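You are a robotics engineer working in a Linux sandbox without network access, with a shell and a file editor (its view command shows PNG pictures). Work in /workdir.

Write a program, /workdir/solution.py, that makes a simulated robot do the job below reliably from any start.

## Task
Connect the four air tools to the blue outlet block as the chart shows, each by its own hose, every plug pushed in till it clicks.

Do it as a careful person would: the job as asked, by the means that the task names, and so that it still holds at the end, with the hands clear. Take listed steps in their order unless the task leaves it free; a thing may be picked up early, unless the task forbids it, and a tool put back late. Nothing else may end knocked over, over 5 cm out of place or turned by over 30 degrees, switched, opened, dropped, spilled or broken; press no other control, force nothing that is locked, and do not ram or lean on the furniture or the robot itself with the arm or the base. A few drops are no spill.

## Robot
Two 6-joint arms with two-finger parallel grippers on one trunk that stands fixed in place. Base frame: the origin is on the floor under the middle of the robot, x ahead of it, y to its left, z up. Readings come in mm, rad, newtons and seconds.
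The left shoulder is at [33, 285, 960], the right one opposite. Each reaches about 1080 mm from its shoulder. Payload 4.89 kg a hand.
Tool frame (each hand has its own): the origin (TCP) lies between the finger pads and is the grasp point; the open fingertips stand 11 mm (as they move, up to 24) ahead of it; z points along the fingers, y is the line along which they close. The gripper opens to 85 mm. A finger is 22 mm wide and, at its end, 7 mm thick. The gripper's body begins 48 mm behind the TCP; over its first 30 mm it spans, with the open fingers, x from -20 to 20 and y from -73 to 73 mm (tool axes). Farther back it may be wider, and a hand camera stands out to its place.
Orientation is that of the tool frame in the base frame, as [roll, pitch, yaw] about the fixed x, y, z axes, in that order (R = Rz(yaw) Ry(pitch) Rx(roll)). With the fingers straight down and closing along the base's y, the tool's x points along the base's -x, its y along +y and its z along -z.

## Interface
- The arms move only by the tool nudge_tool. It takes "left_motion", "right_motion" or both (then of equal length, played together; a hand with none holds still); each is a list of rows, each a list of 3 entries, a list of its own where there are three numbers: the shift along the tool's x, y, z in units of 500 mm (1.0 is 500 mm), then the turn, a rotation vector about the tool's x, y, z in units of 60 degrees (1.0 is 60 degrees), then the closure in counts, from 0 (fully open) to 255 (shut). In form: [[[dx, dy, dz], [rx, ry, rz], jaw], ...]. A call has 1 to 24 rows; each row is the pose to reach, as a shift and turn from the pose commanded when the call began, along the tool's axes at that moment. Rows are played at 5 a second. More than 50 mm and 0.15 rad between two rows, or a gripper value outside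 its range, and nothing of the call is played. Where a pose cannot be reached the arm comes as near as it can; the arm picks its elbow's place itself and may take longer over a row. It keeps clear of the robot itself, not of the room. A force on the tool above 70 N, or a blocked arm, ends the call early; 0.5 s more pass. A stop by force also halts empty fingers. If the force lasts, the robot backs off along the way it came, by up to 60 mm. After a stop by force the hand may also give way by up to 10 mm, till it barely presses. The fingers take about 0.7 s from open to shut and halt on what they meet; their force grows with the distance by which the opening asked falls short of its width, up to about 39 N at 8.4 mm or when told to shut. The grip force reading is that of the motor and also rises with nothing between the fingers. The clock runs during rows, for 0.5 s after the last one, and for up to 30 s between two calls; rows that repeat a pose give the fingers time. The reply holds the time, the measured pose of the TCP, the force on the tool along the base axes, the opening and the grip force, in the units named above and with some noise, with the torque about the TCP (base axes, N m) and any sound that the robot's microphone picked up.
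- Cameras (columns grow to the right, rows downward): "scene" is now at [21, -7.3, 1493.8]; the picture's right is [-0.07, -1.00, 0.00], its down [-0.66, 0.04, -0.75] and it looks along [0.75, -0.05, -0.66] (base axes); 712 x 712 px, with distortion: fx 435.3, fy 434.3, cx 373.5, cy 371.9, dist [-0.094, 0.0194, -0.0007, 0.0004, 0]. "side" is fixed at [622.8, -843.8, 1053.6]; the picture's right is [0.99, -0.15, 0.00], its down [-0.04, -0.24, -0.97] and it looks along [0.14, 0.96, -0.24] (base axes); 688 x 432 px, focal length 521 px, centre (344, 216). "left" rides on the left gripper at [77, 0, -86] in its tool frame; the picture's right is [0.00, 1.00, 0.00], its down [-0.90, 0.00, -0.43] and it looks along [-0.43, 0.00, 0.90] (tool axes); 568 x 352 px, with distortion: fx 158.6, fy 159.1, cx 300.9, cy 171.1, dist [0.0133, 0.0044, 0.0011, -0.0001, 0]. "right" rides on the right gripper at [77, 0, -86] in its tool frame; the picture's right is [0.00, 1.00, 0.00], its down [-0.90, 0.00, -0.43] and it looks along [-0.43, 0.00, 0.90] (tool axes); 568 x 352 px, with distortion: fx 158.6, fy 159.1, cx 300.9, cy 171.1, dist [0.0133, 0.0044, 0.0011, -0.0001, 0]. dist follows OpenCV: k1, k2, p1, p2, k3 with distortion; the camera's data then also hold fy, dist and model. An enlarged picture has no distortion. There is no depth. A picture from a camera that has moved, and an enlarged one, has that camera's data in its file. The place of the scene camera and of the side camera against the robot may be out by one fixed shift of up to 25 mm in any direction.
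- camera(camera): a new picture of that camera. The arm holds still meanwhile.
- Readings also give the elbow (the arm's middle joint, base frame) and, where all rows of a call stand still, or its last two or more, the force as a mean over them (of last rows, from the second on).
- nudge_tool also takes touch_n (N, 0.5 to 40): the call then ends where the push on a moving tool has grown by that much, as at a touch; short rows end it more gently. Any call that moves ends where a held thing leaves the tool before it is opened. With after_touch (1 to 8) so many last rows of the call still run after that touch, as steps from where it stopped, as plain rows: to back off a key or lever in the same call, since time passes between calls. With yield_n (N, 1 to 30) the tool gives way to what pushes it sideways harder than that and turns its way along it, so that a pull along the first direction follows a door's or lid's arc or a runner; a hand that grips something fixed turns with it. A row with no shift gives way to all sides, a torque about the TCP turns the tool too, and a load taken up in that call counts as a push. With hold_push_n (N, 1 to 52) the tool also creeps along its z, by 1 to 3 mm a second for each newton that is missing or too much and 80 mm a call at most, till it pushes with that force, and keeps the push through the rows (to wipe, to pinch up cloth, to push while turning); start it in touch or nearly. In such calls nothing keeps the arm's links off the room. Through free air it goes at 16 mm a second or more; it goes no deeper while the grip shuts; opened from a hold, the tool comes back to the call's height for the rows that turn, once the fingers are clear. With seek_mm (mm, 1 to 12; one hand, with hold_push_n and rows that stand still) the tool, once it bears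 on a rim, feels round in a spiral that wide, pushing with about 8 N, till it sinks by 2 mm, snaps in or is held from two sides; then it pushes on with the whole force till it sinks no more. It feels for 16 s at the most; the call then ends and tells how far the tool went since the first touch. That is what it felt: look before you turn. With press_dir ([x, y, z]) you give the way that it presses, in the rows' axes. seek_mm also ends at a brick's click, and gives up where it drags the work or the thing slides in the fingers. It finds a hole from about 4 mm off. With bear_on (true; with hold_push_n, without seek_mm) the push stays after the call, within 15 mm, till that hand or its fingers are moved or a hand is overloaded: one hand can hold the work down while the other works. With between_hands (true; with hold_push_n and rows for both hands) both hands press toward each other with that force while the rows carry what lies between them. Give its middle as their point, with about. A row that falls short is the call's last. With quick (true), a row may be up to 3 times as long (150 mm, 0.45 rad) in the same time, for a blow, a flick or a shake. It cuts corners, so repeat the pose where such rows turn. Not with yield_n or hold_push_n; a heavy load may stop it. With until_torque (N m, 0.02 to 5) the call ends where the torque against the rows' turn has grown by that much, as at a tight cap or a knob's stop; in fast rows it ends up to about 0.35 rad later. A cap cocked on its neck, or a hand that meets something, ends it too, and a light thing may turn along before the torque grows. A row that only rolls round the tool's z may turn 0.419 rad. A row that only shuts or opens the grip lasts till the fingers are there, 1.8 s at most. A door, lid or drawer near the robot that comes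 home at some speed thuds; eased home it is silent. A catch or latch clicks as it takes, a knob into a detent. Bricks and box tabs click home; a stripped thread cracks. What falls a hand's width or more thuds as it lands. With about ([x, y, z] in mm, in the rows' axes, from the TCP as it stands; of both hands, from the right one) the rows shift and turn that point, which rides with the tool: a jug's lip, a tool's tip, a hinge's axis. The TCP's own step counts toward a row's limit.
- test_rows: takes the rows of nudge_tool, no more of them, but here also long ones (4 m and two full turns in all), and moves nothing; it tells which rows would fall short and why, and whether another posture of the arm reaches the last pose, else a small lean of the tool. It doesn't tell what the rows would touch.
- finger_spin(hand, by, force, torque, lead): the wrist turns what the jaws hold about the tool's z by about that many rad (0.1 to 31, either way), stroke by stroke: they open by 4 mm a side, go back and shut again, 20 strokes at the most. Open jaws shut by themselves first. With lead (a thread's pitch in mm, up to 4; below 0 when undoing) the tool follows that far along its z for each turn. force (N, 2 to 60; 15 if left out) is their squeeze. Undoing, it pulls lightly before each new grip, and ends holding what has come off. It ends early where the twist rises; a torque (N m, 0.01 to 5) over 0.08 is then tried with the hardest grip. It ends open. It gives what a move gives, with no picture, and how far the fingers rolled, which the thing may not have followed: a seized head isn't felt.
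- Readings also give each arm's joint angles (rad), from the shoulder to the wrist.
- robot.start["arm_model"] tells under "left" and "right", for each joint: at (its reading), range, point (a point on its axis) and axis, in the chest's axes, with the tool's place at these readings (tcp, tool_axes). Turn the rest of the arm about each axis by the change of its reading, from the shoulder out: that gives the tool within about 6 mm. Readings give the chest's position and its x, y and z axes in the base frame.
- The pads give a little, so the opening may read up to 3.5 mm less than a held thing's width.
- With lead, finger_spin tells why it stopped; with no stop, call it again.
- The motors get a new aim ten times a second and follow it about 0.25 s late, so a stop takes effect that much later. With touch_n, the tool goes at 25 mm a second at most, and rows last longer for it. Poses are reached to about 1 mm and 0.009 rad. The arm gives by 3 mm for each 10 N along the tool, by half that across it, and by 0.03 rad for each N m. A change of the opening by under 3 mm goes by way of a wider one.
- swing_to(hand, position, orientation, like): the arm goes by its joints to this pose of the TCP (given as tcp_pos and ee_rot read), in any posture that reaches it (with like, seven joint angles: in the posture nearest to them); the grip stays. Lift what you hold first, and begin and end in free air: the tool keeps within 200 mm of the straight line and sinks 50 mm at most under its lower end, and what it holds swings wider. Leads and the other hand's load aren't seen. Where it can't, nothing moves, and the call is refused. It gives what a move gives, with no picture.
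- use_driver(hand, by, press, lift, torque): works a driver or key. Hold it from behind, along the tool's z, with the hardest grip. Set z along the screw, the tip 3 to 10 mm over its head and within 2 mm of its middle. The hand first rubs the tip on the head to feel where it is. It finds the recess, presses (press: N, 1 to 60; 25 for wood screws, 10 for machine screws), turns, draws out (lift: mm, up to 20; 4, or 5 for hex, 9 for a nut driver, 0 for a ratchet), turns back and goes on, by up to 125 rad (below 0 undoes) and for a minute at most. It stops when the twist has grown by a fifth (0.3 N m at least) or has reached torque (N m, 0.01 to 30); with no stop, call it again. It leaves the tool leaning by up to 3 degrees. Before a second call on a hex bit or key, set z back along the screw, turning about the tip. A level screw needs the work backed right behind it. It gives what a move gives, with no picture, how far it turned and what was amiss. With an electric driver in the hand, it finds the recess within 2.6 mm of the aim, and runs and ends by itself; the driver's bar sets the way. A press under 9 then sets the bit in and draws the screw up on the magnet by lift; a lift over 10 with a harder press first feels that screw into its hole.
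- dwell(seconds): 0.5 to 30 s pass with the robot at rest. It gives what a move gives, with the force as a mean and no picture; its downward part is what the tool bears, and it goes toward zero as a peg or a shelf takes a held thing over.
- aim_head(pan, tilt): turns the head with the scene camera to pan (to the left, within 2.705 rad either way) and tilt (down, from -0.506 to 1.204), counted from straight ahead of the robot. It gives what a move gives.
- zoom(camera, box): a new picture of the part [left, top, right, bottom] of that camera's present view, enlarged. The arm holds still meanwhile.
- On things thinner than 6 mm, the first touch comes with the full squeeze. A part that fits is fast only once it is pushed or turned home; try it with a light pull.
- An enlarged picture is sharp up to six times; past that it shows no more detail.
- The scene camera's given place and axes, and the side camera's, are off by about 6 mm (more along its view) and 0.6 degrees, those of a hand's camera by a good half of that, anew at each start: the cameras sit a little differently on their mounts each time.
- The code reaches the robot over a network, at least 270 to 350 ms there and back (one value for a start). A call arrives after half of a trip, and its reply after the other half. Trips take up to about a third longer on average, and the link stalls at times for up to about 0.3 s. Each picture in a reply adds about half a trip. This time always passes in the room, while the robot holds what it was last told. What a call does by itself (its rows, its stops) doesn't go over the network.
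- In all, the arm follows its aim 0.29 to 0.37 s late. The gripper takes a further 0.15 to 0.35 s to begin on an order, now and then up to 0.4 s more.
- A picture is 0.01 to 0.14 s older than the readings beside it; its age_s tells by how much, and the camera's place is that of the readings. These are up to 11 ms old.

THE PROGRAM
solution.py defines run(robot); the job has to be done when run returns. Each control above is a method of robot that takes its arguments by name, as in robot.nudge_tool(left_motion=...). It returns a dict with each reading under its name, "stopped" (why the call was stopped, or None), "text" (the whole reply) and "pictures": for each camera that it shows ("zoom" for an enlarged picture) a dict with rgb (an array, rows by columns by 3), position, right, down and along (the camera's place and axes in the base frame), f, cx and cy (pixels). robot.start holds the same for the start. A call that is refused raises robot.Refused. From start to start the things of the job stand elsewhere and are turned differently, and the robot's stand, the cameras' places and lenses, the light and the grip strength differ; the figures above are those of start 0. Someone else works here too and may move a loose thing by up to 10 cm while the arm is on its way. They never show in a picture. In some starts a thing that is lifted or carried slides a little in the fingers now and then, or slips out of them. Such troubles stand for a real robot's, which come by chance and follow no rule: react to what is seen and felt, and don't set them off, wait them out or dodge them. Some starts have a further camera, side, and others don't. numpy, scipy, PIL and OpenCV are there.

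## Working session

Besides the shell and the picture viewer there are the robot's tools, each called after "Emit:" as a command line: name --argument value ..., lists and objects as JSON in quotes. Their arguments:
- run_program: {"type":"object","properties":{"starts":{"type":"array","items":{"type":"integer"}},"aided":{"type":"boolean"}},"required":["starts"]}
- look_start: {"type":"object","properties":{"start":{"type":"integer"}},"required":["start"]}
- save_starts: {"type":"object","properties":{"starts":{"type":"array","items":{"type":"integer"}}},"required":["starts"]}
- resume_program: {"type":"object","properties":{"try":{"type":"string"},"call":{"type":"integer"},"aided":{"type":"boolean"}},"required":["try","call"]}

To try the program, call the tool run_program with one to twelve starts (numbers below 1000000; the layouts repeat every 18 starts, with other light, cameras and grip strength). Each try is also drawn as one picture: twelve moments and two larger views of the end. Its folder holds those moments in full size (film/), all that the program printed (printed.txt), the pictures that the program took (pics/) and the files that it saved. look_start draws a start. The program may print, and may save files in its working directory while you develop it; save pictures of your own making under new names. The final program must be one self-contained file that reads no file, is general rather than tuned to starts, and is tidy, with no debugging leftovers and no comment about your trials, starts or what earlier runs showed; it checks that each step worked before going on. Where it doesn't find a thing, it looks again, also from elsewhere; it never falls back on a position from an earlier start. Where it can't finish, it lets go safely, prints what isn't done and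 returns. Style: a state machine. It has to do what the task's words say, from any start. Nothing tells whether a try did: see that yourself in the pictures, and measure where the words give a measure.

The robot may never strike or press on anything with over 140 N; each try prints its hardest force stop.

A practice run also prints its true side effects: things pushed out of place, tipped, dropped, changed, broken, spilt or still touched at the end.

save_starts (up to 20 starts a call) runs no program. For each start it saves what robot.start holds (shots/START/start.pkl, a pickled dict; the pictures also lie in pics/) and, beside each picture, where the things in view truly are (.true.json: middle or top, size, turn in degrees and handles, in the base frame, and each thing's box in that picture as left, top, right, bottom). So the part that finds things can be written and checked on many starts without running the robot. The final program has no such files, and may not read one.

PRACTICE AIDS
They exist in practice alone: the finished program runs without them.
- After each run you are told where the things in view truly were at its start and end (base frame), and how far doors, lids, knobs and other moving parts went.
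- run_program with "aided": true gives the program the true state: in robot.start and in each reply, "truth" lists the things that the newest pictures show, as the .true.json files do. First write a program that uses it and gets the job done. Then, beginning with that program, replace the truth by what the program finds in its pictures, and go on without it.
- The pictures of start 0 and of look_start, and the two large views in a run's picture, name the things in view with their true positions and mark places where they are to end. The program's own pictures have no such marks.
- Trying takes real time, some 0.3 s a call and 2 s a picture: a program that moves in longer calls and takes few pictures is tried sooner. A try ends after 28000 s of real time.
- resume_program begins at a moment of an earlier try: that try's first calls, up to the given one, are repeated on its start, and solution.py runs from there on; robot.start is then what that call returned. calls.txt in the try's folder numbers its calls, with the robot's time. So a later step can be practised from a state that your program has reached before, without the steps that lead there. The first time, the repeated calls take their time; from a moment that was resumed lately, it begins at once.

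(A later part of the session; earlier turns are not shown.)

```bash
cd /workdir; ls; ls src dev; wc -l src/*.py; cat dev/build.sh; cat dev/log.py
```

```text
dev
old
pics
runs
shots
solution.py
src
start0
dev:
a.png
b.png
ba.py
build.sh
core.py
draw.py
e1.py
e2.py
e3.py
e4.py
e5.py
kin.py
ld.py
lib.py
lineups.pkl
log.py
m.py
m0.png
m1.png
m2.png
mont.py
sv.py
sv2.py
t1.py
t10.py
t11.py
t2.py
t3.py
t4.py
t5.py
t6.py
t7.py
t8.py
t9.py
tchart.py
tools.py
wire.py
x1.py

src:
10_head.py
20_view.py
30_row.py
40_chart.py
50_hoses.py
55_plan.py
60_body.py
70_job.py
   77 src/10_head.py
  135 src/20_view.py
  125 src/30_row.py
  120 src/40_chart.py
  209 src/50_hoses.py
  360 src/55_plan.py
  136 src/60_body.py
  351 src/70_job.py
 1513 total
#!/bin/bash
cd /workdir; cat src/[0-9]*.py > dev/core.py
if [ "$1" = final ]; then cp dev/core.py solution.py; elif [ -n "$1" ]; then cat dev/core.py "$@" > solution.py; fi


# ---- development logging ----
import pickle, dataclasses, builtins, time as _time
np.set_printoptions(precision=1, suppress=True, linewidth=200)
LOG=open('log.txt','w'); DUMP=[]
def log(*a): builtins.print(*a,file=LOG); LOG.flush()
def print(*a): log('>>',*a)
def plain(x):
    if dataclasses.is_dataclass(x): return {'__c':type(x).__name__,**{f.name:plain(getattr(x,f.name)) for f in dataclasses.fields(x)}}
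    if isinstance(x,Sight): return plain(x.view)
    if isinstance(x,dict): return {k:plain(v) for k,v in x.items()}
    if isinstance(x,(list,tuple)): return [plain(v) for v in x]
    return x
_call=Body.call; NCALL=[0]
def call(self,name,**a):
    r=_call(self,name,**a); NCALL[0]+=1
    if name=='nudge_tool':
        hs=[h for h in SIDE if h+'_motion' in a]
        o={k:v for k,v in a.items() if 'motion' not in k}
        if len(hs)==1 or r['stopped'] or r.get('heard'):
            h=hs[0]; log('   c%d t%.0f'%(NCALL[0],r['time_s']),h[0],len(a[h+'_motion']),o or '',self.measured(h)[0],'e',self.measured(h)[0]-self.aim[h].tcp,'F',self.force(h),'gap',self.gap(h),(r['stopped'] or '')[:60],r.get('heard') or '', r['text'][:300].replace('\n',' ') if 'seek_mm' in a else '')
    return r
Body.call=call
_fit=fit_plug; JOB=[None]; STATE=['']
def fit_plug(sights,colour,guess,spread,floor):
    p=_fit(sights,colour,guess,spread,floor)
    if len(sights)==1:
        fr=np.array([heading_vector(guess.yaw), heading_vector(guess.yaw + math.pi / 2), UP])
        log('   fit',STATE[0],fr@(p.centre-guess.centre),'dyaw %.2f dpitch %.2f q %.2f'%(p.yaw-guess.yaw,p.pitch-guess.pitch,p.quality))
        DUMP.append(plain(dict(kind=STATE[0],view=sights[0].view,colour=colour,guess=guess,plug=p,call=NCALL[0])))
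    return p
_find=find_hose; LAST=[None]
def find_hose(sights,*a): LAST[0]=sights; return _find(sights,*a)
def wrapstate(n):
    f=getattr(Job,n)
    def g(self):
        STATE[0]=n; log('--',n,'c%d t%.0f'%(NCALL[0],self.body.reading['time_s']))
        r=f(self)
        if n in('take','line_up'): log('   place',self.task.hold.place,'grip',self.body.reading[self.task.hold.hand+'_gripper_force'])
        if n=='calibrate': log(self.row,self.body.mount)
        if n=='survey':
            DUMP.append(plain(dict(kind=n,views=LAST[0],row=self.row,hoses=self.planner.hoses,call=NCALL[0],setbacks=dict(self.setbacks))))
            for h in self.planner.hoses: log('   ',h.colour,len(h.line),'' if h.whole else 'NOTWHOLE',h.seats,*['%s y%.0f q%.2f'%(self.row.local(p.centre),math.degrees(wrap(p.yaw)),p.quality) for p in h.plugs])
        if n=='choose' and self.task and r==self.approach:
            t=self.task; log('   TASK',t.hose.colour,t.coupler,t.hold.hand,'tilt %.0f'%math.degrees(t.hold.tilt),'boot' if t.on_boot else 'hose',self.row.local(t.grip.tcp),'slide %.0f'%((t.way_in[0].tcp-t.grip.tcp)@heading_vector(t.grip.yaw)) if len(t.way_in)>1 else '','INMOUTH' if t.in_mouth else '',('RELOC to %s'%self.row.local(t.path[-1].tcp)) if t.path else '')
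            DUMP.append(plain(dict(kind='task',task=t)))
        return r
    g.__name__=n; setattr(Job,n,g)
for n in 'find_row read_chart calibrate survey choose approach take carry line_up push try_pull lay_down withdraw finish'.split(): wrapstate(n)
def run(robot):
    job=Job(robot); t0=_time.time()
    try: job.run()
    except Exception:
        import traceback; log(traceback.format_exc()); builtins.print(traceback.format_exc())
    finally:
        pickle.dump(DUMP,open('d.pkl','wb'))
        builtins.print('clicked',len(job.clicked),'tasks',job.tasks,'setbacks',dict(job.setbacks),'real %.0f'%(_time.time()-t0))
Job.MOST_TASKS=18
```

```bash
cd /workdir; cat src/10_head.py src/20_view.py src/30_row.py
```

```text
"""Connect four air tools to the outlet block, each by its own hose, as the chart shows.

The program is a state machine (class Job).  It finds the row of couplers, reads the
chart and the labels, and calibrates the hand cameras on the couplers' holes.  Then it
repeats: survey the hoses, pick one plug, carry it, push it in till it snaps, try it
with a light pull.  A plug that the fingers cannot get at is first drawn to a free place.

Lengths are in mm, angles in rad, forces in N, all in the base frame unless said otherwise.
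"""
import itertools
import math
from collections import Counter
from dataclasses import dataclass, replace

import cv2
import numpy as np
from scipy.optimize import least_squares, linear_sum_assignment
from scipy.spatial import cKDTree
from scipy.spatial.transform import Rotation

UP = np.array([0.0, 0.0, 1.0])
SIDE = {"left": 1, "right": -1}
HUE = {"red": 1.0, "yellow": 56.0, "green": 141.0, "blue": 225.0}
VIVID = {"red": 0.42, "yellow": 0.5, "green": 0.32, "blue": 0.43}
BRASS_HUE = 42.0

# The row of couplers: their places along it, from left to right, and their size.
COUPLER_OFFSETS = np.array([225.5, 160.5, 75.0, 25.0, -25.0, -75.0, -160.5, -225.5])
OUTLETS, TOOLS = [2, 3, 4, 5], [0, 1, 6, 7]
COUPLER_HEIGHT, HOLE_WIDTH = 44.0, 8.0
# The part of the bench that things may lie on: how far it goes before the holes, and to either side.
BENCH_FRONT, BENCH_SIDE = 235.0, 430.0

# A hose and its plugs.  A plug's centre is where its coloured boot meets its hexagon.
HOSE_LENGTH, HOSE_RADIUS = 440.0, 3.0
PLUG_RADIUS, NOSE_AHEAD, SHOULDER_AHEAD = 7.0, 22.0, 12.0
CONE_BEHIND, BOOT_BEHIND = 13.0, 21.0
TRACE_STEP = 8.0

# The gripper: its openings, and its half widths (the gap aside) at some heights over the tips.
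TIP_AHEAD = 24.0
FULL_GAP, SLIDE_GAP, PLUG_GAP, HOSE_GAP = 85.0, 24.0, 21.0, 14.0
# How far behind a plug's centre the TCP is when the fingers hold its boot, and when they push its tail.
BOOT_GRIP, TAIL_GRIP = 13.5, 34.0
PROFILE_HEIGHT = [0.0, 7.0, 8.0, 38.0, 44.0, 50.0, 75.0, 94.0]
PROFILE_X = [11.0, 11.0, 11.0, 11.0, 16.0, 16.0, 20.0, 20.0]
PROFILE_Y = [7.0, 7.0, 13.5, 13.5, 26.5, 34.5, 43.5, 51.5]

# The arms: a wrist's links, the longest useful stretch of upper arm and forearm, and N per mm of give.
WRIST_BEHIND, WRIST_ASIDE, WRIST_LINK = 242.0, 134.0, 100.0
STRETCH, ROLL_LIMIT, STIFFNESS = 796.0, 2.85, 3.3
TILTS = np.radians([0.0, 6.0, 12.0])

# Heights over the bench for a carried plug and an empty hand; a nose's distance from its hole before the push.
CARRY_HEIGHT, TRAVEL_HEIGHT, STAND_OFF = 72.0, 125.0, 14.0


def heading_vector(yaw, pitch=0.0):
    """Unit vectors of these headings and rises."""
    yaw, pitch = np.broadcast_arrays(yaw, pitch)
    return np.stack([np.cos(yaw) * np.cos(pitch), np.sin(yaw) * np.cos(pitch), np.sin(pitch)], -1)


def corners(*spans):
    """The corners of a box, as one array for each coordinate."""
    return np.array(list(itertools.product(*spans)), float).T


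def unit(vector):
    return vector / (np.linalg.norm(vector, axis=-1, keepdims=True) + 1e-12)


def wrap(angle, middle=0.0):
    """The same angle, within half a turn of middle."""
    return (angle - middle + math.pi) % (2 * math.pi) - math.pi + middle


# ---------------------------------------------------------------------------------------
# Pictures
# ---------------------------------------------------------------------------------------

@dataclass
class View:
    """A picture with its camera."""

    rgb: np.ndarray
    origin: np.ndarray
    axes: np.ndarray
    focal: np.ndarray
    centre: np.ndarray
    dist: np.ndarray

    @classmethod
    def of(cls, picture):
        return cls(np.asarray(picture["rgb"]), np.array(picture["position"], float),
                   np.array([picture["right"], picture["down"], picture["along"]], float),
                   np.array([picture["f"], picture.get("fy", picture["f"])], float),
                   np.array([picture["cx"], picture["cy"]], float) - 0.5,
                   np.array(picture.get("dist", np.zeros(5)), float))

    def remounted(self, mount):
        """The view with the camera shifted by mount[:3] and turned by mount[3:], in its own axes."""
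        return replace(self, origin=self.origin + mount[:3] @ self.axes,
                       axes=Rotation.from_rotvec(mount[3:]).as_matrix() @ self.axes)

    def upright(self):
        """The view turned by half a turn, if it stands on its head."""
        if self.axes[1, 2] < 0:
            return self
        return replace(self, rgb=self.rgb[::-1, ::-1].copy(), axes=self.axes * [[-1], [-1], [1]],
                       centre=self.size - 1 - self.centre)

    @property
    def size(self):
        return np.array(self.rgb.shape[1::-1])

    def scale(self, points):
        """Pixels per mm at these points."""
        return self.focal[0] / np.maximum((points - self.origin) @ self.axes[2], 1.0)

    def project(self, points):
        local = (np.asarray(points) - self.origin) @ self.axes.T
        flat = local[..., :2] / np.maximum(local[..., 2:], 1.0)
        if self.dist.any():
            radius2 = np.minimum((flat ** 2).sum(-1, keepdims=True), 5.0)
            flat = flat * (1 + self.dist[0] * radius2 + self.dist[1] * radius2 ** 2)
        return self.centre + self.focal * flat

    def shows(self, point, margin=8):
        pixel = self.project(point)
        return bool((pixel > margin).all() and (pixel < self.size - margin).all())

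    def rays(self, pixels):
        flat = (np.asarray(pixels, float).reshape(-1, 1, 2) - self.centre) / self.focal
        flat = cv2.undistortPoints(flat, np.eye(3), self.dist)[:, 0]
        return unit(np.column_stack([flat, np.ones(len(flat))]) @ self.axes)

    def on_plane(self, pixels, point, normal=UP):
        """Where the rays of these pixels meet a plane."""
        rays = self.rays(pixels)
        return self.origin + rays * ((point - self.origin) @ normal / (rays @ normal))[:, None]

    def sample(self, image, points, outside=0.0):
        """The values of a map of this picture at points in space."""
        pixels = self.project(points).astype(np.float32)
        flat = pixels.reshape(-1, 2)
        padded = np.resize(flat, (-(-len(flat) // 256), 256, 2))
        values = cv2.remap(image, padded, None, cv2.INTER_LINEAR, borderValue=float(outside))
        return values.ravel()[:len(flat)].reshape(pixels.shape[:-1])


def blur(image, sigma):
    return cv2.GaussianBlur(image.astype(np.float32), (0, 0), sigma)


def ramp(value, low, high):
    return np.clip((value - low) / (high - low), 0.0, 1.0)


class Colours:
    """Hue, colourfulness and brightness of a picture, balanced on its grey parts.  Colours darker than dim count less."""

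    def __init__(self, rgb, dim=0.4):
        image = blur(rgb, 0.6)
        pixels = image[::3, ::3].reshape(-1, 3)
        white = np.full(3, 128.0)
        for tolerance in (0.4, 0.15):
            balanced = pixels * white.mean() / white
            top = balanced.max(1)
            grey = (top - balanced.min(1) < tolerance * top) & (top > 0.4 * np.percentile(top, 85))
            if grey.sum() > 50:
                white = np.median(pixels[grey], 0) + 1.0
        red, green, blue = np.moveaxis(image / white, -1, 0).astype(np.float32)
        warm, lush = red - (green + blue) / 2, (green - blue) * math.sqrt(0.75)
        self.hue = np.degrees(np.arctan2(lush, warm))
        self.light = np.maximum(red, np.maximum(green, blue))
        self.vivid = np.hypot(warm, lush) / (self.light + dim)

    def near(self, hue, width):
        """1 where the hue is within width of the given one, fading out beyond."""
        return ramp(np.abs((self.hue - hue + 180) % 360 - 180), 1.5 * width, width)

    def share(self, colour):
        """How much of each pixel has the colour of this hose."""
        width = 9.0 if colour == "yellow" else 15.0
        return (ramp(self.vivid / VIVID[colour], 0.15, 0.95) * self.near(HUE[colour], width)).astype(np.float32)


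def find_holes(view):
    """The pixel and width of each dark round hole in a brass face."""
    colours = Colours(view.rgb)
    brass = ((colours.vivid > 0.17) & (colours.near(BRASS_HUE, 18.0) > 0.5)).astype(np.uint8)
    red = blur(view.rgb[..., 0], 0.6)
    holes = []
    bright = cv2.morphologyEx(red, cv2.MORPH_CLOSE, np.ones((41, 41), np.uint8))
    for face in (brass, brass & (red > 0.6 * bright)):
        outlines, nesting = cv2.findContours(face, cv2.RETR_CCOMP, cv2.CHAIN_APPROX_NONE)
        for outline, links in zip(outlines, nesting[0] if outlines else []):
            if links[3] < 0 or len(outline) < 16:
                continue
            middle, axes, _ = ellipse = cv2.fitEllipse(outline)
            inner, ring = np.zeros((2,) + face.shape, np.uint8)
            cv2.ellipse(inner, (middle, (0.6 * axes[0], 0.6 * axes[1]), ellipse[2]), 1, -1)
            cv2.ellipse(ring, (middle, (1.4 * axes[0], 1.4 * axes[1]), ellipse[2]), 1, 2)
            if (cv2.contourArea(outline) > 0.92 * math.pi * axes[0] * axes[1] / 4
                    and min(axes) > 0.35 * max(axes) and inner.any() and ring.any()
                    and np.median(red[inner > 0]) < 0.8 * np.median(red[ring > 0])
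                    and all(math.dist(middle, other[:2]) > width / 2 for *other, width in holes)):
                holes.append((*middle, max(axes)))
    return np.array(holes).reshape(-1, 3)


# ---------------------------------------------------------------------------------------
# The row of couplers
# ---------------------------------------------------------------------------------------

@dataclass
class Row:
    """The couplers: middle of the row of holes, and the heading in which plugs go in."""

    middle: np.ndarray
    yaw: float
    offsets: np.ndarray

    @property
    def bench(self):
        return self.middle[2] - COUPLER_HEIGHT

    @property
    def axes(self):
        return np.array([heading_vector(self.yaw), heading_vector(self.yaw + math.pi / 2), UP])

    @property
    def holes(self):
        return self.middle + np.outer(self.offsets, self.axes[1])

    def point(self, ahead, left, height):
        """From the row's own frame (ahead of the holes, to the left, over the bench)."""
        local = np.stack(np.broadcast_arrays(ahead, left, height), -1)
        return self.middle + (local - COUPLER_HEIGHT * UP) @ self.axes

    def local(self, points):
        return (points - self.middle) @ self.axes.T + COUPLER_HEIGHT * UP

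    def inset(self, points):
        """How far these points are from the bench's edges; below 0 beyond them."""
        local = self.local(points)
        return np.minimum(local[..., 0] + BENCH_FRONT, BENCH_SIDE - np.abs(local[..., 1]))

    def boxes(self):
        """The block, the holders and the couplers, as spans in the row's own frame."""
        boxes = [((21, 64), (-109, 109), (0, 77)), ((11, 70), (-124, 124), (0, 5))]
        for index, left in enumerate(self.offsets):
            boxes.append(((0, 22 if index in OUTLETS else 44), (left - 10, left + 10), (33, 53)))
            if index in TOOLS:
                boxes.append(((10, 80), (left - 30, left + 30), (0, 27)))
                boxes.append(((41, 66), (left - 26, left + 26), (0, 63)))
        return boxes

    def solid(self):
        """Points that fill those boxes."""
        grids = [np.meshgrid(*[np.linspace(low, high, 2 + int((high - low) / 6)) for low, high in box])
                 for box in self.boxes()]
        return np.concatenate([self.point(*grid).reshape(-1, 3) for grid in grids])


def block_candidates(view):
    """Pixel boxes of the broad blue things in a wide picture, those with most brass on them first."""
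    colours = Colours(view.rgb)
    blue = ((colours.near(HUE["blue"] + 2, 10.0) > 0.5) & (colours.vivid > 0.12)).astype(np.uint8)
    blue = cv2.morphologyEx(blue, cv2.MORPH_CLOSE, np.ones((3, 13), np.uint8))
    blue = cv2.morphologyEx(blue, cv2.MORPH_OPEN, np.ones((11, 11), np.uint8))
    count, labels, stats, _ = cv2.connectedComponentsWithStats(blue)
    brass = np.bincount(labels.ravel(), (colours.near(BRASS_HUE, 15.0) * colours.vivid).ravel(), count)
    ranked = sorted(range(1, count), key=lambda k: -brass[k])
    return [np.array([left, top, left + width, top + height], float) for left, top, width, height, _ in stats[ranked[:4]]]


def row_from_outlets(view):
    """The row, from four evenly spaced holes in a picture of the block; None if they aren't there."""
    holes = find_holes(view)
    best, least = None, 0.4
    for four in itertools.combinations(holes[np.argsort(holes[:, 0])][:9], 4):
        pixels = np.array(four)[:, :2]
        span = COUPLER_OFFSETS[OUTLETS[0]] - COUPLER_OFFSETS[OUTLETS[-1]]
        scale = math.dist(pixels[0], pixels[-1]) / span
        if abs(np.median(np.array(four)[:, 2]) / scale - HOLE_WIDTH) > 2.5:
            continue
        ray = view.rays(pixels.mean(0))[0]
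        guess = view.origin + ray * view.focal[0] / scale / (ray @ view.axes[2])
        fit = least_squares(lambda x: (view.project(Row(x[:3], x[3], COUPLER_OFFSETS).holes[OUTLETS])
                                       - pixels).ravel() / scale, [*guess, 0.0], x_scale=[1, 1, 1, 0.01])
        if np.abs(fit.fun).max() < least + 0.4:
            best, least = Row(fit.x[:3], fit.x[3], COUPLER_OFFSETS), np.abs(fit.fun).max() - 0.4
    return best


def match_holes(row, views):
    """Sightings (hand, view, coupler, pixel) of the holes in the hands' views; the row may be well off."""
    found = [(hand, view, find_holes(view)) for hand, view in views]

    def misses(view, holes, shifts):
        """For each shift, each found hole's distance (mm) from each coupler."""
        points = row.holes + shifts[:, None]
        scale = view.scale(points)[:, None]
        apart = np.linalg.norm(view.project(points)[:, None] - holes[:, None, :2], axis=-1) / scale
        return np.where(np.abs(holes[:, None, 2] / scale / HOLE_WIDTH - 1.2) < 0.5, apart, np.inf)

    shifts = corners(*[np.arange(-42, 43, 6)] * 3).T
    shift = shifts[[sum(np.minimum(misses(view, holes, shifts).min(-1), 16).sum(-1) for _, view, holes in found).argmin()]]
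    return [(hand, view, int(apart.argmin()), hole[:2]) for hand, view, holes in found
            for hole, apart in zip(holes, misses(view, holes, shift)[0]) if apart.min() < 16]


def adjust(row, sightings):
    """Fit the row and each hand camera's mount to sightings (hand, view, coupler, pixel).

    Returns the row, the mounts and each sighting's remaining error in mm.
    """
    def unpack(x):
        fitted = Row(row.middle + x[:3], row.yaw + x[3] / 200, COUPLER_OFFSETS + x[4:12])
        return fitted, {hand: x[k:k + 6] / [1, 1, 1, 200, 200, 200] for hand, k in zip(SIDE, (12, 18))}

    def errors(x):
        fitted, mounts = unpack(x)
        holes = fitted.holes
        return np.array([(view.remounted(mounts[hand]).project(holes[index]) - pixel) / view.scale(holes[index])
                         for hand, view, index, pixel in sightings])

    spread = np.r_[[50.0] * 3, 20.0, [0.5] * 8, [5.0] * 3, [2.0] * 3, [5.0] * 3, [2.0] * 3]
    x = np.zeros(24)
    for softness in (20.0, 2.0):
        x = least_squares(lambda x: np.r_[errors(x).ravel() / 0.15, x / spread], x,
                          loss="soft_l1", f_scale=softness).x
    return *unpack(x), np.linalg.norm(errors(x), axis=1)
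```

```bash
cd /workdir; cat src/55_plan.py
```

```text
# ---------------------------------------------------------------------------------------
# Planning
# ---------------------------------------------------------------------------------------

@dataclass
class Pose:
    """A place of the TCP.  The hand faces along yaw, its camera behind, its tips tilted ahead."""

    tcp: np.ndarray
    yaw: float = 0.0
    tilt: float = 0.0

    @property
    def axes(self):
        """The tool's x, y and z axes, as rows."""
        along = heading_vector(self.yaw, self.tilt - math.pi / 2)
        across = heading_vector(self.yaw + math.pi / 2)
        return np.array([np.cross(across, along), across, along])

    def shifted(self, shift):
        return replace(self, tcp=self.tcp + shift)

    def at_height(self, z):
        return self.shifted((z - self.tcp[2]) * UP)

    def backed(self, distance):
        return self.shifted(-distance * self.axes[2])

    def toward(self, other, part):
        return Pose(self.tcp + part * (other.tcp - self.tcp), self.yaw + part * (other.yaw - self.yaw),
                    self.tilt + part * (other.tilt - self.tilt))


@dataclass
class Hold:
    """How a plug or hose sits in a hand: its place in the tool frame, and the tilt at which it is level."""

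    hand: str
    place: np.ndarray
    tilt: float

    @classmethod
    def deepest(cls, hand, tilt, radius, ahead):
        """The hold in which the fingertips just reach what a thing of this radius lies on."""
        depth = TIP_AHEAD - radius
        offset = [ahead + depth * math.sin(tilt), 0.0, -depth * math.cos(tilt) - PROFILE_X[0] * math.sin(tilt)]
        return cls(hand, Pose(np.zeros(3), 0.0, tilt).axes @ offset, tilt)

    def pose_for(self, point, yaw, pitch=0.0):
        """The hand's pose that has the held thing at this point."""
        pose = Pose(point, wrap(yaw, -0.25 * SIDE[self.hand]), self.tilt + pitch)
        return pose.shifted(-self.place @ pose.axes)

    def plug_at(self, pose):
        return Plug(pose.tcp + self.place @ pose.axes, pose.yaw, pose.tilt - self.tilt)


@dataclass
class Task:
    """Take the first plug of a hose to its coupler; or, with a path, take it or its hose to a free place.

    The fingers come down, open by gap, at the first pose of way_in, and close at its last.
    """

    hose: Hose
    coupler: int
    hold: Hold
    way_in: list
    gap: float
    on_boot: bool = True
    path: list = None

    @property
    def grip(self):
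        return self.way_in[-1]

    @property
    def in_mouth(self):
        """Whether the plug's nose is in the coupler already."""
        return self.hose.seats[0] is not None


def balls(points, radius):
    return np.column_stack([points, np.full(len(points), radius)])


def hose_balls(hose, skip=range(0)):
    """A hose and its plugs as balls (x, y, z, radius), but for some numbers along its line."""
    line = np.repeat(hose.line, 2, axis=0)
    line = (line[1:] + line[:-1]) / 2
    parts = [balls(line[[k // 2 not in skip for k in range(len(line))]], HOSE_RADIUS)]
    parts += [balls(plug.points(), PLUG_RADIUS + 0.5)
              for plug, index in zip(hose.plugs, (0, len(hose.line) - 1)) if plug.seen and index not in skip]
    return np.vstack(parts)


def clearance(pose, gap, obstacles):
    """The room between these balls and a gripper that comes along its fingers to this pose."""
    local, radius = (obstacles[:, :3] - pose.tcp) @ pose.axes.T, obstacles[:, 3]
    height = TIP_AHEAD - local[:, 2]
    x = np.abs(local[:, 0]) - np.interp(height, PROFILE_HEIGHT, PROFILE_X)
    y = np.abs(local[:, 1]) - np.interp(height, PROFILE_HEIGHT, PROFILE_Y) - gap / 2
    return (np.maximum(np.hypot(np.maximum(x, 0), np.maximum(y, 0)), -height) - radius).min()


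def settled(plug, bench):
    """The plug; level and on the bench, if the pictures say so as nearly as they can."""
    if plug.centre[2] < bench + PLUG_RADIUS + 4:
        return replace(plug, centre=np.r_[plug.centre[:2], bench + PLUG_RADIUS], pitch=0.0)
    return plug


def dragged(line, shifts):
    """For each shift of a line's last point, where the line then lies (seen from above).  Its last part is stiff."""
    points = np.repeat(line[None, :, :2], len(shifts), axis=0)
    stiff = max(len(line) - 9, 0)
    for _ in range(12):
        points[:, stiff:] += shifts[:, None, :2] / 12
        for k in range(stiff - 1, -1, -1):
            points[:, k] = points[:, k + 1] + TRACE_STEP * unit(points[:, k] - points[:, k + 1])
    return points


class Planner:
    """Chooses what to do next with the hoses as they were last seen."""

    def __init__(self, row, shoulders, connections, hoses):
        self.row, self.shoulders, self.connections, self.hoses = row, shoulders, connections, hoses
        self.solid = balls(row.solid(), 3.0)

    def reaches(self, hand, pose):
        along = pose.axes[2]
        wrist = pose.tcp - WRIST_BEHIND * along - self.shoulders[hand]
        swing = math.atan2(wrist[1], wrist[0]) + SIDE[hand] * math.asin(WRIST_ASIDE / math.hypot(*wrist[:2]))
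        outward = heading_vector(swing)
        link = unit(np.cross(heading_vector(swing + math.pi / 2), along))
        arm = wrist - math.copysign(WRIST_LINK, link @ outward) * link
        return math.hypot(arm @ outward, arm[2]) < STRETCH and abs(pose.yaw - swing) < ROLL_LIMIT

    def others(self, hose):
        return [other for other in self.hoses if other.colour != hose.colour]

    def firm(self, hose):
        """What doesn't give way to the fingers: the fixtures, and the plugs in them but for this hose's first."""
        plugs = [plug for other in self.hoses for plug, seat in zip(other.plugs, other.seats)
                 if seat is not None and plug is not hose.plugs[0]]
        return np.vstack([self.solid, *(balls(plug.points() - back * plug.axis, PLUG_RADIUS + 1)
                                        for plug in plugs for back in (0, 16))])

    def limp(self, hose, skip):
        """What does give way: all the hoses, but for a stretch of this one."""
        return np.vstack([hose_balls(hose, skip), *map(hose_balls, self.others(hose))])

    def coupler_for(self, hose):
        """The coupler for a hose's first plug: the one it is in, the one still free, or the one on its side."""
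        couplers = self.connections[hose.colour]
        if hose.seats[0] is not None:
            return hose.seats[0]
        if hose.seats[1] is not None:
            return next(k for k in couplers if k != hose.seats[1])
        first, last = self.row.local(hose.line[[0, -1]])[:, 1]
        return couplers[0] if first > last else couplers[1]

    # Getting hold of a plug ------------------------------------------------------------

    def plug_holds(self, plug, coupler=None, behind=BOOT_GRIP):
        """The holds in which one hand reaches this plug and that coupler, the handiest first."""
        left = plug.centre[1] + self.row.holes[coupler][1] if coupler is not None else plug.centre[1]
        for tilt, hand in itertools.product(TILTS, sorted(SIDE, key=lambda hand: -SIDE[hand] * left)):
            hold = Hold.deepest(hand, tilt, PLUG_RADIUS, behind)
            poses = [hold.pose_for(plug.centre, plug.yaw, plug.pitch)]
            if coupler is not None:
                poses.append(hold.pose_for(self.row.holes[coupler], self.row.yaw))
            if all(self.reaches(hand, pose) and self.reaches(hand, pose.backed(70)) for pose in poses):
                yield hold

    @staticmethod
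    def slides(hose, grip):
        """Ways along the bench to this grip on a hose's first plug: along the hose, or from before the nose."""
        track = [grip]
        for index in range(4, min(15, len(hose.line) - 1)):
            way = hose.line[index - 1] - hose.line[index + 1]
            yaw = wrap(math.atan2(way[1], way[0]), track[0].yaw)
            track.insert(0, Pose(np.r_[hose.line[index, :2], grip.tcp[2]], yaw, grip.tilt))
            yield [*track[:-2:3], grip] if index > 4 else [track[0], grip]
        for distance in (39, 50, 65, 80):
            yield [grip.shifted(part * distance * heading_vector(grip.yaw)) for part in (1.0, 0.66, 0.33, 0.0)]

    def plug_task(self, hose, coupler=None):
        """A task in which the fingers get at the boot of a hose's first plug; or None."""
        plug = settled(hose.plugs[0], self.row.bench)
        if not plug.seen or abs(plug.pitch) > 0.5:
            return None
        firm, limp = self.firm(hose), self.limp(hose, range(20))
        for hold in self.plug_holds(plug, coupler):
            grip = hold.pose_for(plug.centre, plug.yaw, plug.pitch)
            if clearance(grip, PLUG_GAP, firm) < 1:
                continue
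            if clearance(grip, PLUG_GAP, limp) > 1:
                return Task(hose, self.coupler_for(hose), hold, [grip], PLUG_GAP)
            for way in self.slides(hose, grip) if abs(plug.pitch) < 0.25 else ():
                if (clearance(way[0], HOSE_GAP, limp) > 1.5 and self.reaches(hold.hand, way[0].backed(55))
                        and all(clearance(pose, SLIDE_GAP, firm) > 1 for pose in way)):
                    return Task(hose, self.coupler_for(hose), hold, way, HOSE_GAP)
        return None

    def seating_task(self, hose, by_tail):
        """A task that pushes home a plug whose nose is in its coupler: by its boot, or from behind by its tail."""
        plug = hose.plugs[0]
        for hold in self.plug_holds(plug, behind=TAIL_GRIP if by_tail else BOOT_GRIP):
            grip = hold.pose_for(plug.centre, self.row.yaw)
            return Task(hose, hose.seats[0], hold, [grip], PLUG_GAP, not by_tail)
        return None

    def way_out(self, task, z):
        """The poses that draw a gripped plug out from under other hoses and bring it to z, in front of the couplers."""
        grip, heading = task.grip, heading_vector(task.grip.yaw)
        way = task.way_in[::-1] if (task.way_in[0].tcp - grip.tcp) @ heading < 0 else [grip]
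        firm, limp = self.firm(task.hose), self.limp(task.hose, range(20))
        cover = limp[limp[:, 2] > task.hold.plug_at(grip).centre[2] + 4]
        for _ in range(6):
            nose = task.hold.plug_at(way[-1]).points()[4:] + 7 * heading_vector(way[-1].yaw)
            back = way[-1].shifted(-8 * heading_vector(way[-1].yaw))
            if cKDTree(cover[:, :2]).query(nose[:, :2])[0].min() > 9 or clearance(back, PLUG_GAP, firm) < 1:
                break
            way.append(back)
        lifted = way[-1].backed(max(self.row.bench + CARRY_HEIGHT + 17 - grip.tcp[2], 10.0))
        ahead = max(self.row.local(task.hold.plug_at(lifted).centre)[0] + 50, 0.0) * self.row.axes[0]
        return [*(pose.shifted(1.5 * UP) for pose in way[1:]), lifted, lifted.shifted(-ahead).at_height(z)]

    # Making room -------------------------------------------------------------------------

    def freedom(self, hose, places):
        """How good these places are for a hose's first plug to lie at."""
        limp = self.limp(hose, range(len(hose.line) - 25))
        to_limp, to_firm = (cKDTree(things[:, :2]).query(places[:, :2])[0] for things in (limp, self.firm(hose)))
        return (np.minimum(to_limp, 35) + np.minimum(to_firm, 65) + np.minimum(self.row.inset(places), 65)
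                - np.maximum(self.row.local(places)[:, 0] + 20, 0))

    def tether(self, hose, index, points):
        """How much hose is to spare when its point of this number is at these points and its far plug stays."""
        far = max(len(hose.line) - 6, 0)
        return 0.92 * TRACE_STEP * (far - index) - np.linalg.norm(points - hose.line[far], axis=-1)

    def laying_path(self, hose, hold, start):
        """The poses that lay a hose's first plug, carried at this pose, at a free place nearby; or None."""
        row, seated, held = self.row, hose.seats[1] is not None, hold.plug_at(start).centre
        places = row.point(*np.meshgrid(np.arange(-170, -59, 10.0), np.arange(-370, 371, 10.0)), PLUG_RADIUS).reshape(-1, 3)
        ways = places - (hose.line[-15:][0] if seated else hose.line[-1])
        spare = self.tether(hose, 0, places)
        merit = (self.freedom(hose, places) - 0.15 * np.linalg.norm(places - held, axis=1)
                 - 0.1 * np.maximum(spare - 80, 0) - 1000 * (seated & (spare < 0)))
        for index in np.argsort(-merit)[:400]:
            plug = Plug(places[index], math.atan2(ways[index, 1], ways[index, 0]))
            spot = hold.pose_for(plug.centre, plug.yaw)
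            if self.reaches(hold.hand, spot) and any(self.plug_holds(plug, self.coupler_for(hose))):
                return [spot.at_height(start.tcp[2]), spot]
        return None

    def hose_grips(self, hose):
        """Where the fingers get at a hose, from its first plug on: the number along its line, the hold and the pose."""
        firm = self.firm(hose)
        for index in range(4, len(hose.line) - 12):
            way = unit(hose.line[index - 1] - hose.line[index + 1])
            point = hose.line[index] - UP * np.clip(hose.line[index, 2] - self.row.bench - HOSE_RADIUS, 0, 3)
            obstacles = np.vstack([firm, self.limp(hose, range(index - 6, index + 7))])
            hands = sorted(SIDE, key=lambda hand: -SIDE[hand] * point[1])
            for hand, turn in itertools.product(hands, (0.0, math.pi)):
                hold = Hold.deepest(hand, 0.0, HOSE_RADIUS, 0.0)
                grip = hold.pose_for(point, math.atan2(way[1], way[0]) + turn)
                if (abs(way[2]) < 0.45 and self.row.inset(point) > 0 and self.reaches(hand, grip.backed(30))
                        and clearance(grip, HOSE_GAP, obstacles) > 1.5):
                    yield index, hold, grip
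                    break

    def drawing_task(self, hose, index, hold, grip):
        """The task that draws a hose, gripped like this, low over the bench so as to free its plug best; and its merit."""
        shifts = corners(*[np.arange(-220, 221, 20)] * 2, (0,)).T
        lengths = np.linalg.norm(shifts, axis=1)
        pushed = unit(shifts) @ unit(hose.line[index - 1] - hose.line[index + 1])
        spare = self.tether(hose, index, hose.line[index] + shifts)
        keep = ((lengths > 25) & (lengths < 230) & ((pushed < 0.1) | (index < 10))
                & (self.row.inset(grip.tcp + shifts) > 30) & ((spare > 0) | (hose.seats[1] is None)))
        shifts, lengths, spare = shifts[keep], lengths[keep], spare[keep]
        lines = dragged(hose.line[:index + 1], shifts)
        places = np.column_stack([lines[:, 0], np.full(len(lines), self.row.bench + PLUG_RADIUS)])
        limp = self.limp(hose, range(len(hose.line)))
        swept = grip.tcp[:2] + shifts[:, None, :2] * np.linspace(0, 1, 12)[:, None]
        met = cKDTree(limp[limp[:, 2] > grip.tcp[2] - 12, :2]).query(swept)[0] < 14
        merit = (self.freedom(hose, places) - 0.1 * lengths - 0.1 * np.maximum(spare - 60, 0) - 0.1 * TRACE_STEP * index
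                 - 0.5 * np.where(met.any(1), lengths * (1 - met.argmax(1) / 12), 0.0))
        firm, best = self.firm(hose), (None, -np.inf)
        for k in np.argsort(-merit):
            if merit[k] < best[1]:
                break
            way = lines[k, 0] - lines[k, 2]
            useful = any(self.plug_holds(Plug(places[k], math.atan2(way[1], way[0])), self.coupler_for(hose)))
            path = [grip.shifted(14 * UP + part * shifts[k]) for part in np.linspace(0, 1, 8)]
            if (merit[k] - 60 * (not useful) > best[1] and self.reaches(hold.hand, path[-1].backed(30))
                    and all(clearance(pose.shifted(-12 * UP), HOSE_GAP, firm) > 1 for pose in path)):
                task = Task(hose, self.coupler_for(hose), hold, [grip], HOSE_GAP, False, [path[0], path[-1], grip.shifted(shifts[k])])
                best = task, merit[k] - 60 * (not useful)
        return best

    def relocation(self, hose, spurned):
        """A task that brings a hose's first plug to a free place, passing over so many better ones."""
        tasks, last = [], -3
        for index, hold, grip in self.hose_grips(hose):
            if index >= last + 3 and len(tasks) < 5:
                tasks.append(self.drawing_task(hose, index, hold, grip))
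                last = index
        tasks = [task for task, _ in sorted(tasks, key=lambda choice: -choice[1]) if task]
        if task := self.plug_task(hose):
            way = self.way_out(task, self.row.bench + CARRY_HEIGHT + 17)
            if path := self.laying_path(hose, task.hold, way[-1]):
                tasks.insert(0, replace(task, path=[*way, *path]))
        return tasks[spurned % len(tasks)] if tasks else None

    # The order of the work ---------------------------------------------------------------

    def cost(self, hose):
        """How much trouble it makes for the rest to connect a hose's first plug now."""
        row, coupler, cost = self.row, self.coupler_for(hose), 0.0
        leg = row.offsets[coupler]
        for other in (other.from_end(end) for other in self.others(hose) for end in (0, 1) if other.seats[end] is None):
            (ahead, left, _), (_, far, _) = row.local(other.line[[0, -1]])
            goal = row.offsets[self.coupler_for(other)]
            if (left - leg) * (goal - leg) < 0 and (left - leg) * (far - leg) < 0:
                cost += abs(goal - leg)  # That hose would have to be hooked round this one.
            cost += (abs(left - leg) < 50) * np.interp(ahead, [-110, -60], [15, 120])
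        if hose.seats[1] is None:
            cost += 0.3 * max(HOSE_LENGTH - 100 - math.dist(row.holes[coupler], hose.line[-1]), 0)
            cost -= 0.7 * max(85 - row.inset(hose.line).min(), 0)
        for other in self.others(hose):
            apart, nearest = cKDTree(hose.line[:25, :2]).query(other.line[:, :2])
            cost += 15 * np.any((apart < 7) & (other.line[:, 2] > hose.line[nearest, 2] + 1.5))
        return cost - 0.7 * max(60 - abs(row.inset(hose.line[0])), 0)

    def next_task(self, clicked, setbacks):
        """The best task, given the finished couplers and how often each other one was tried; or None."""
        choices = []
        for hose in (hose.from_end(end) for hose in self.hoses for end in (0, 1)):
            coupler = self.coupler_for(hose)
            tries = setbacks[coupler]
            if coupler in clicked:
                continue
            if hose.seats[0] is not None:
                task, cost = self.seating_task(hose, tries % 2), -200.0
            else:
                task = self.plug_task(hose, coupler) if tries % 4 < 3 else None
                cost = self.cost(hose) + (20 * (len(task.way_in) > 1) if task else 130) + 150 * (not hose.whole)
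            choices.append((cost + 50 * tries, hose, task, tries))
        for _, hose, task, tries in sorted(choices, key=lambda choice: choice[0]):
            if task is None and hose.seats[0] is None:
                task = self.relocation(hose, tries // 2)
            if task:
                return task
        return None
```

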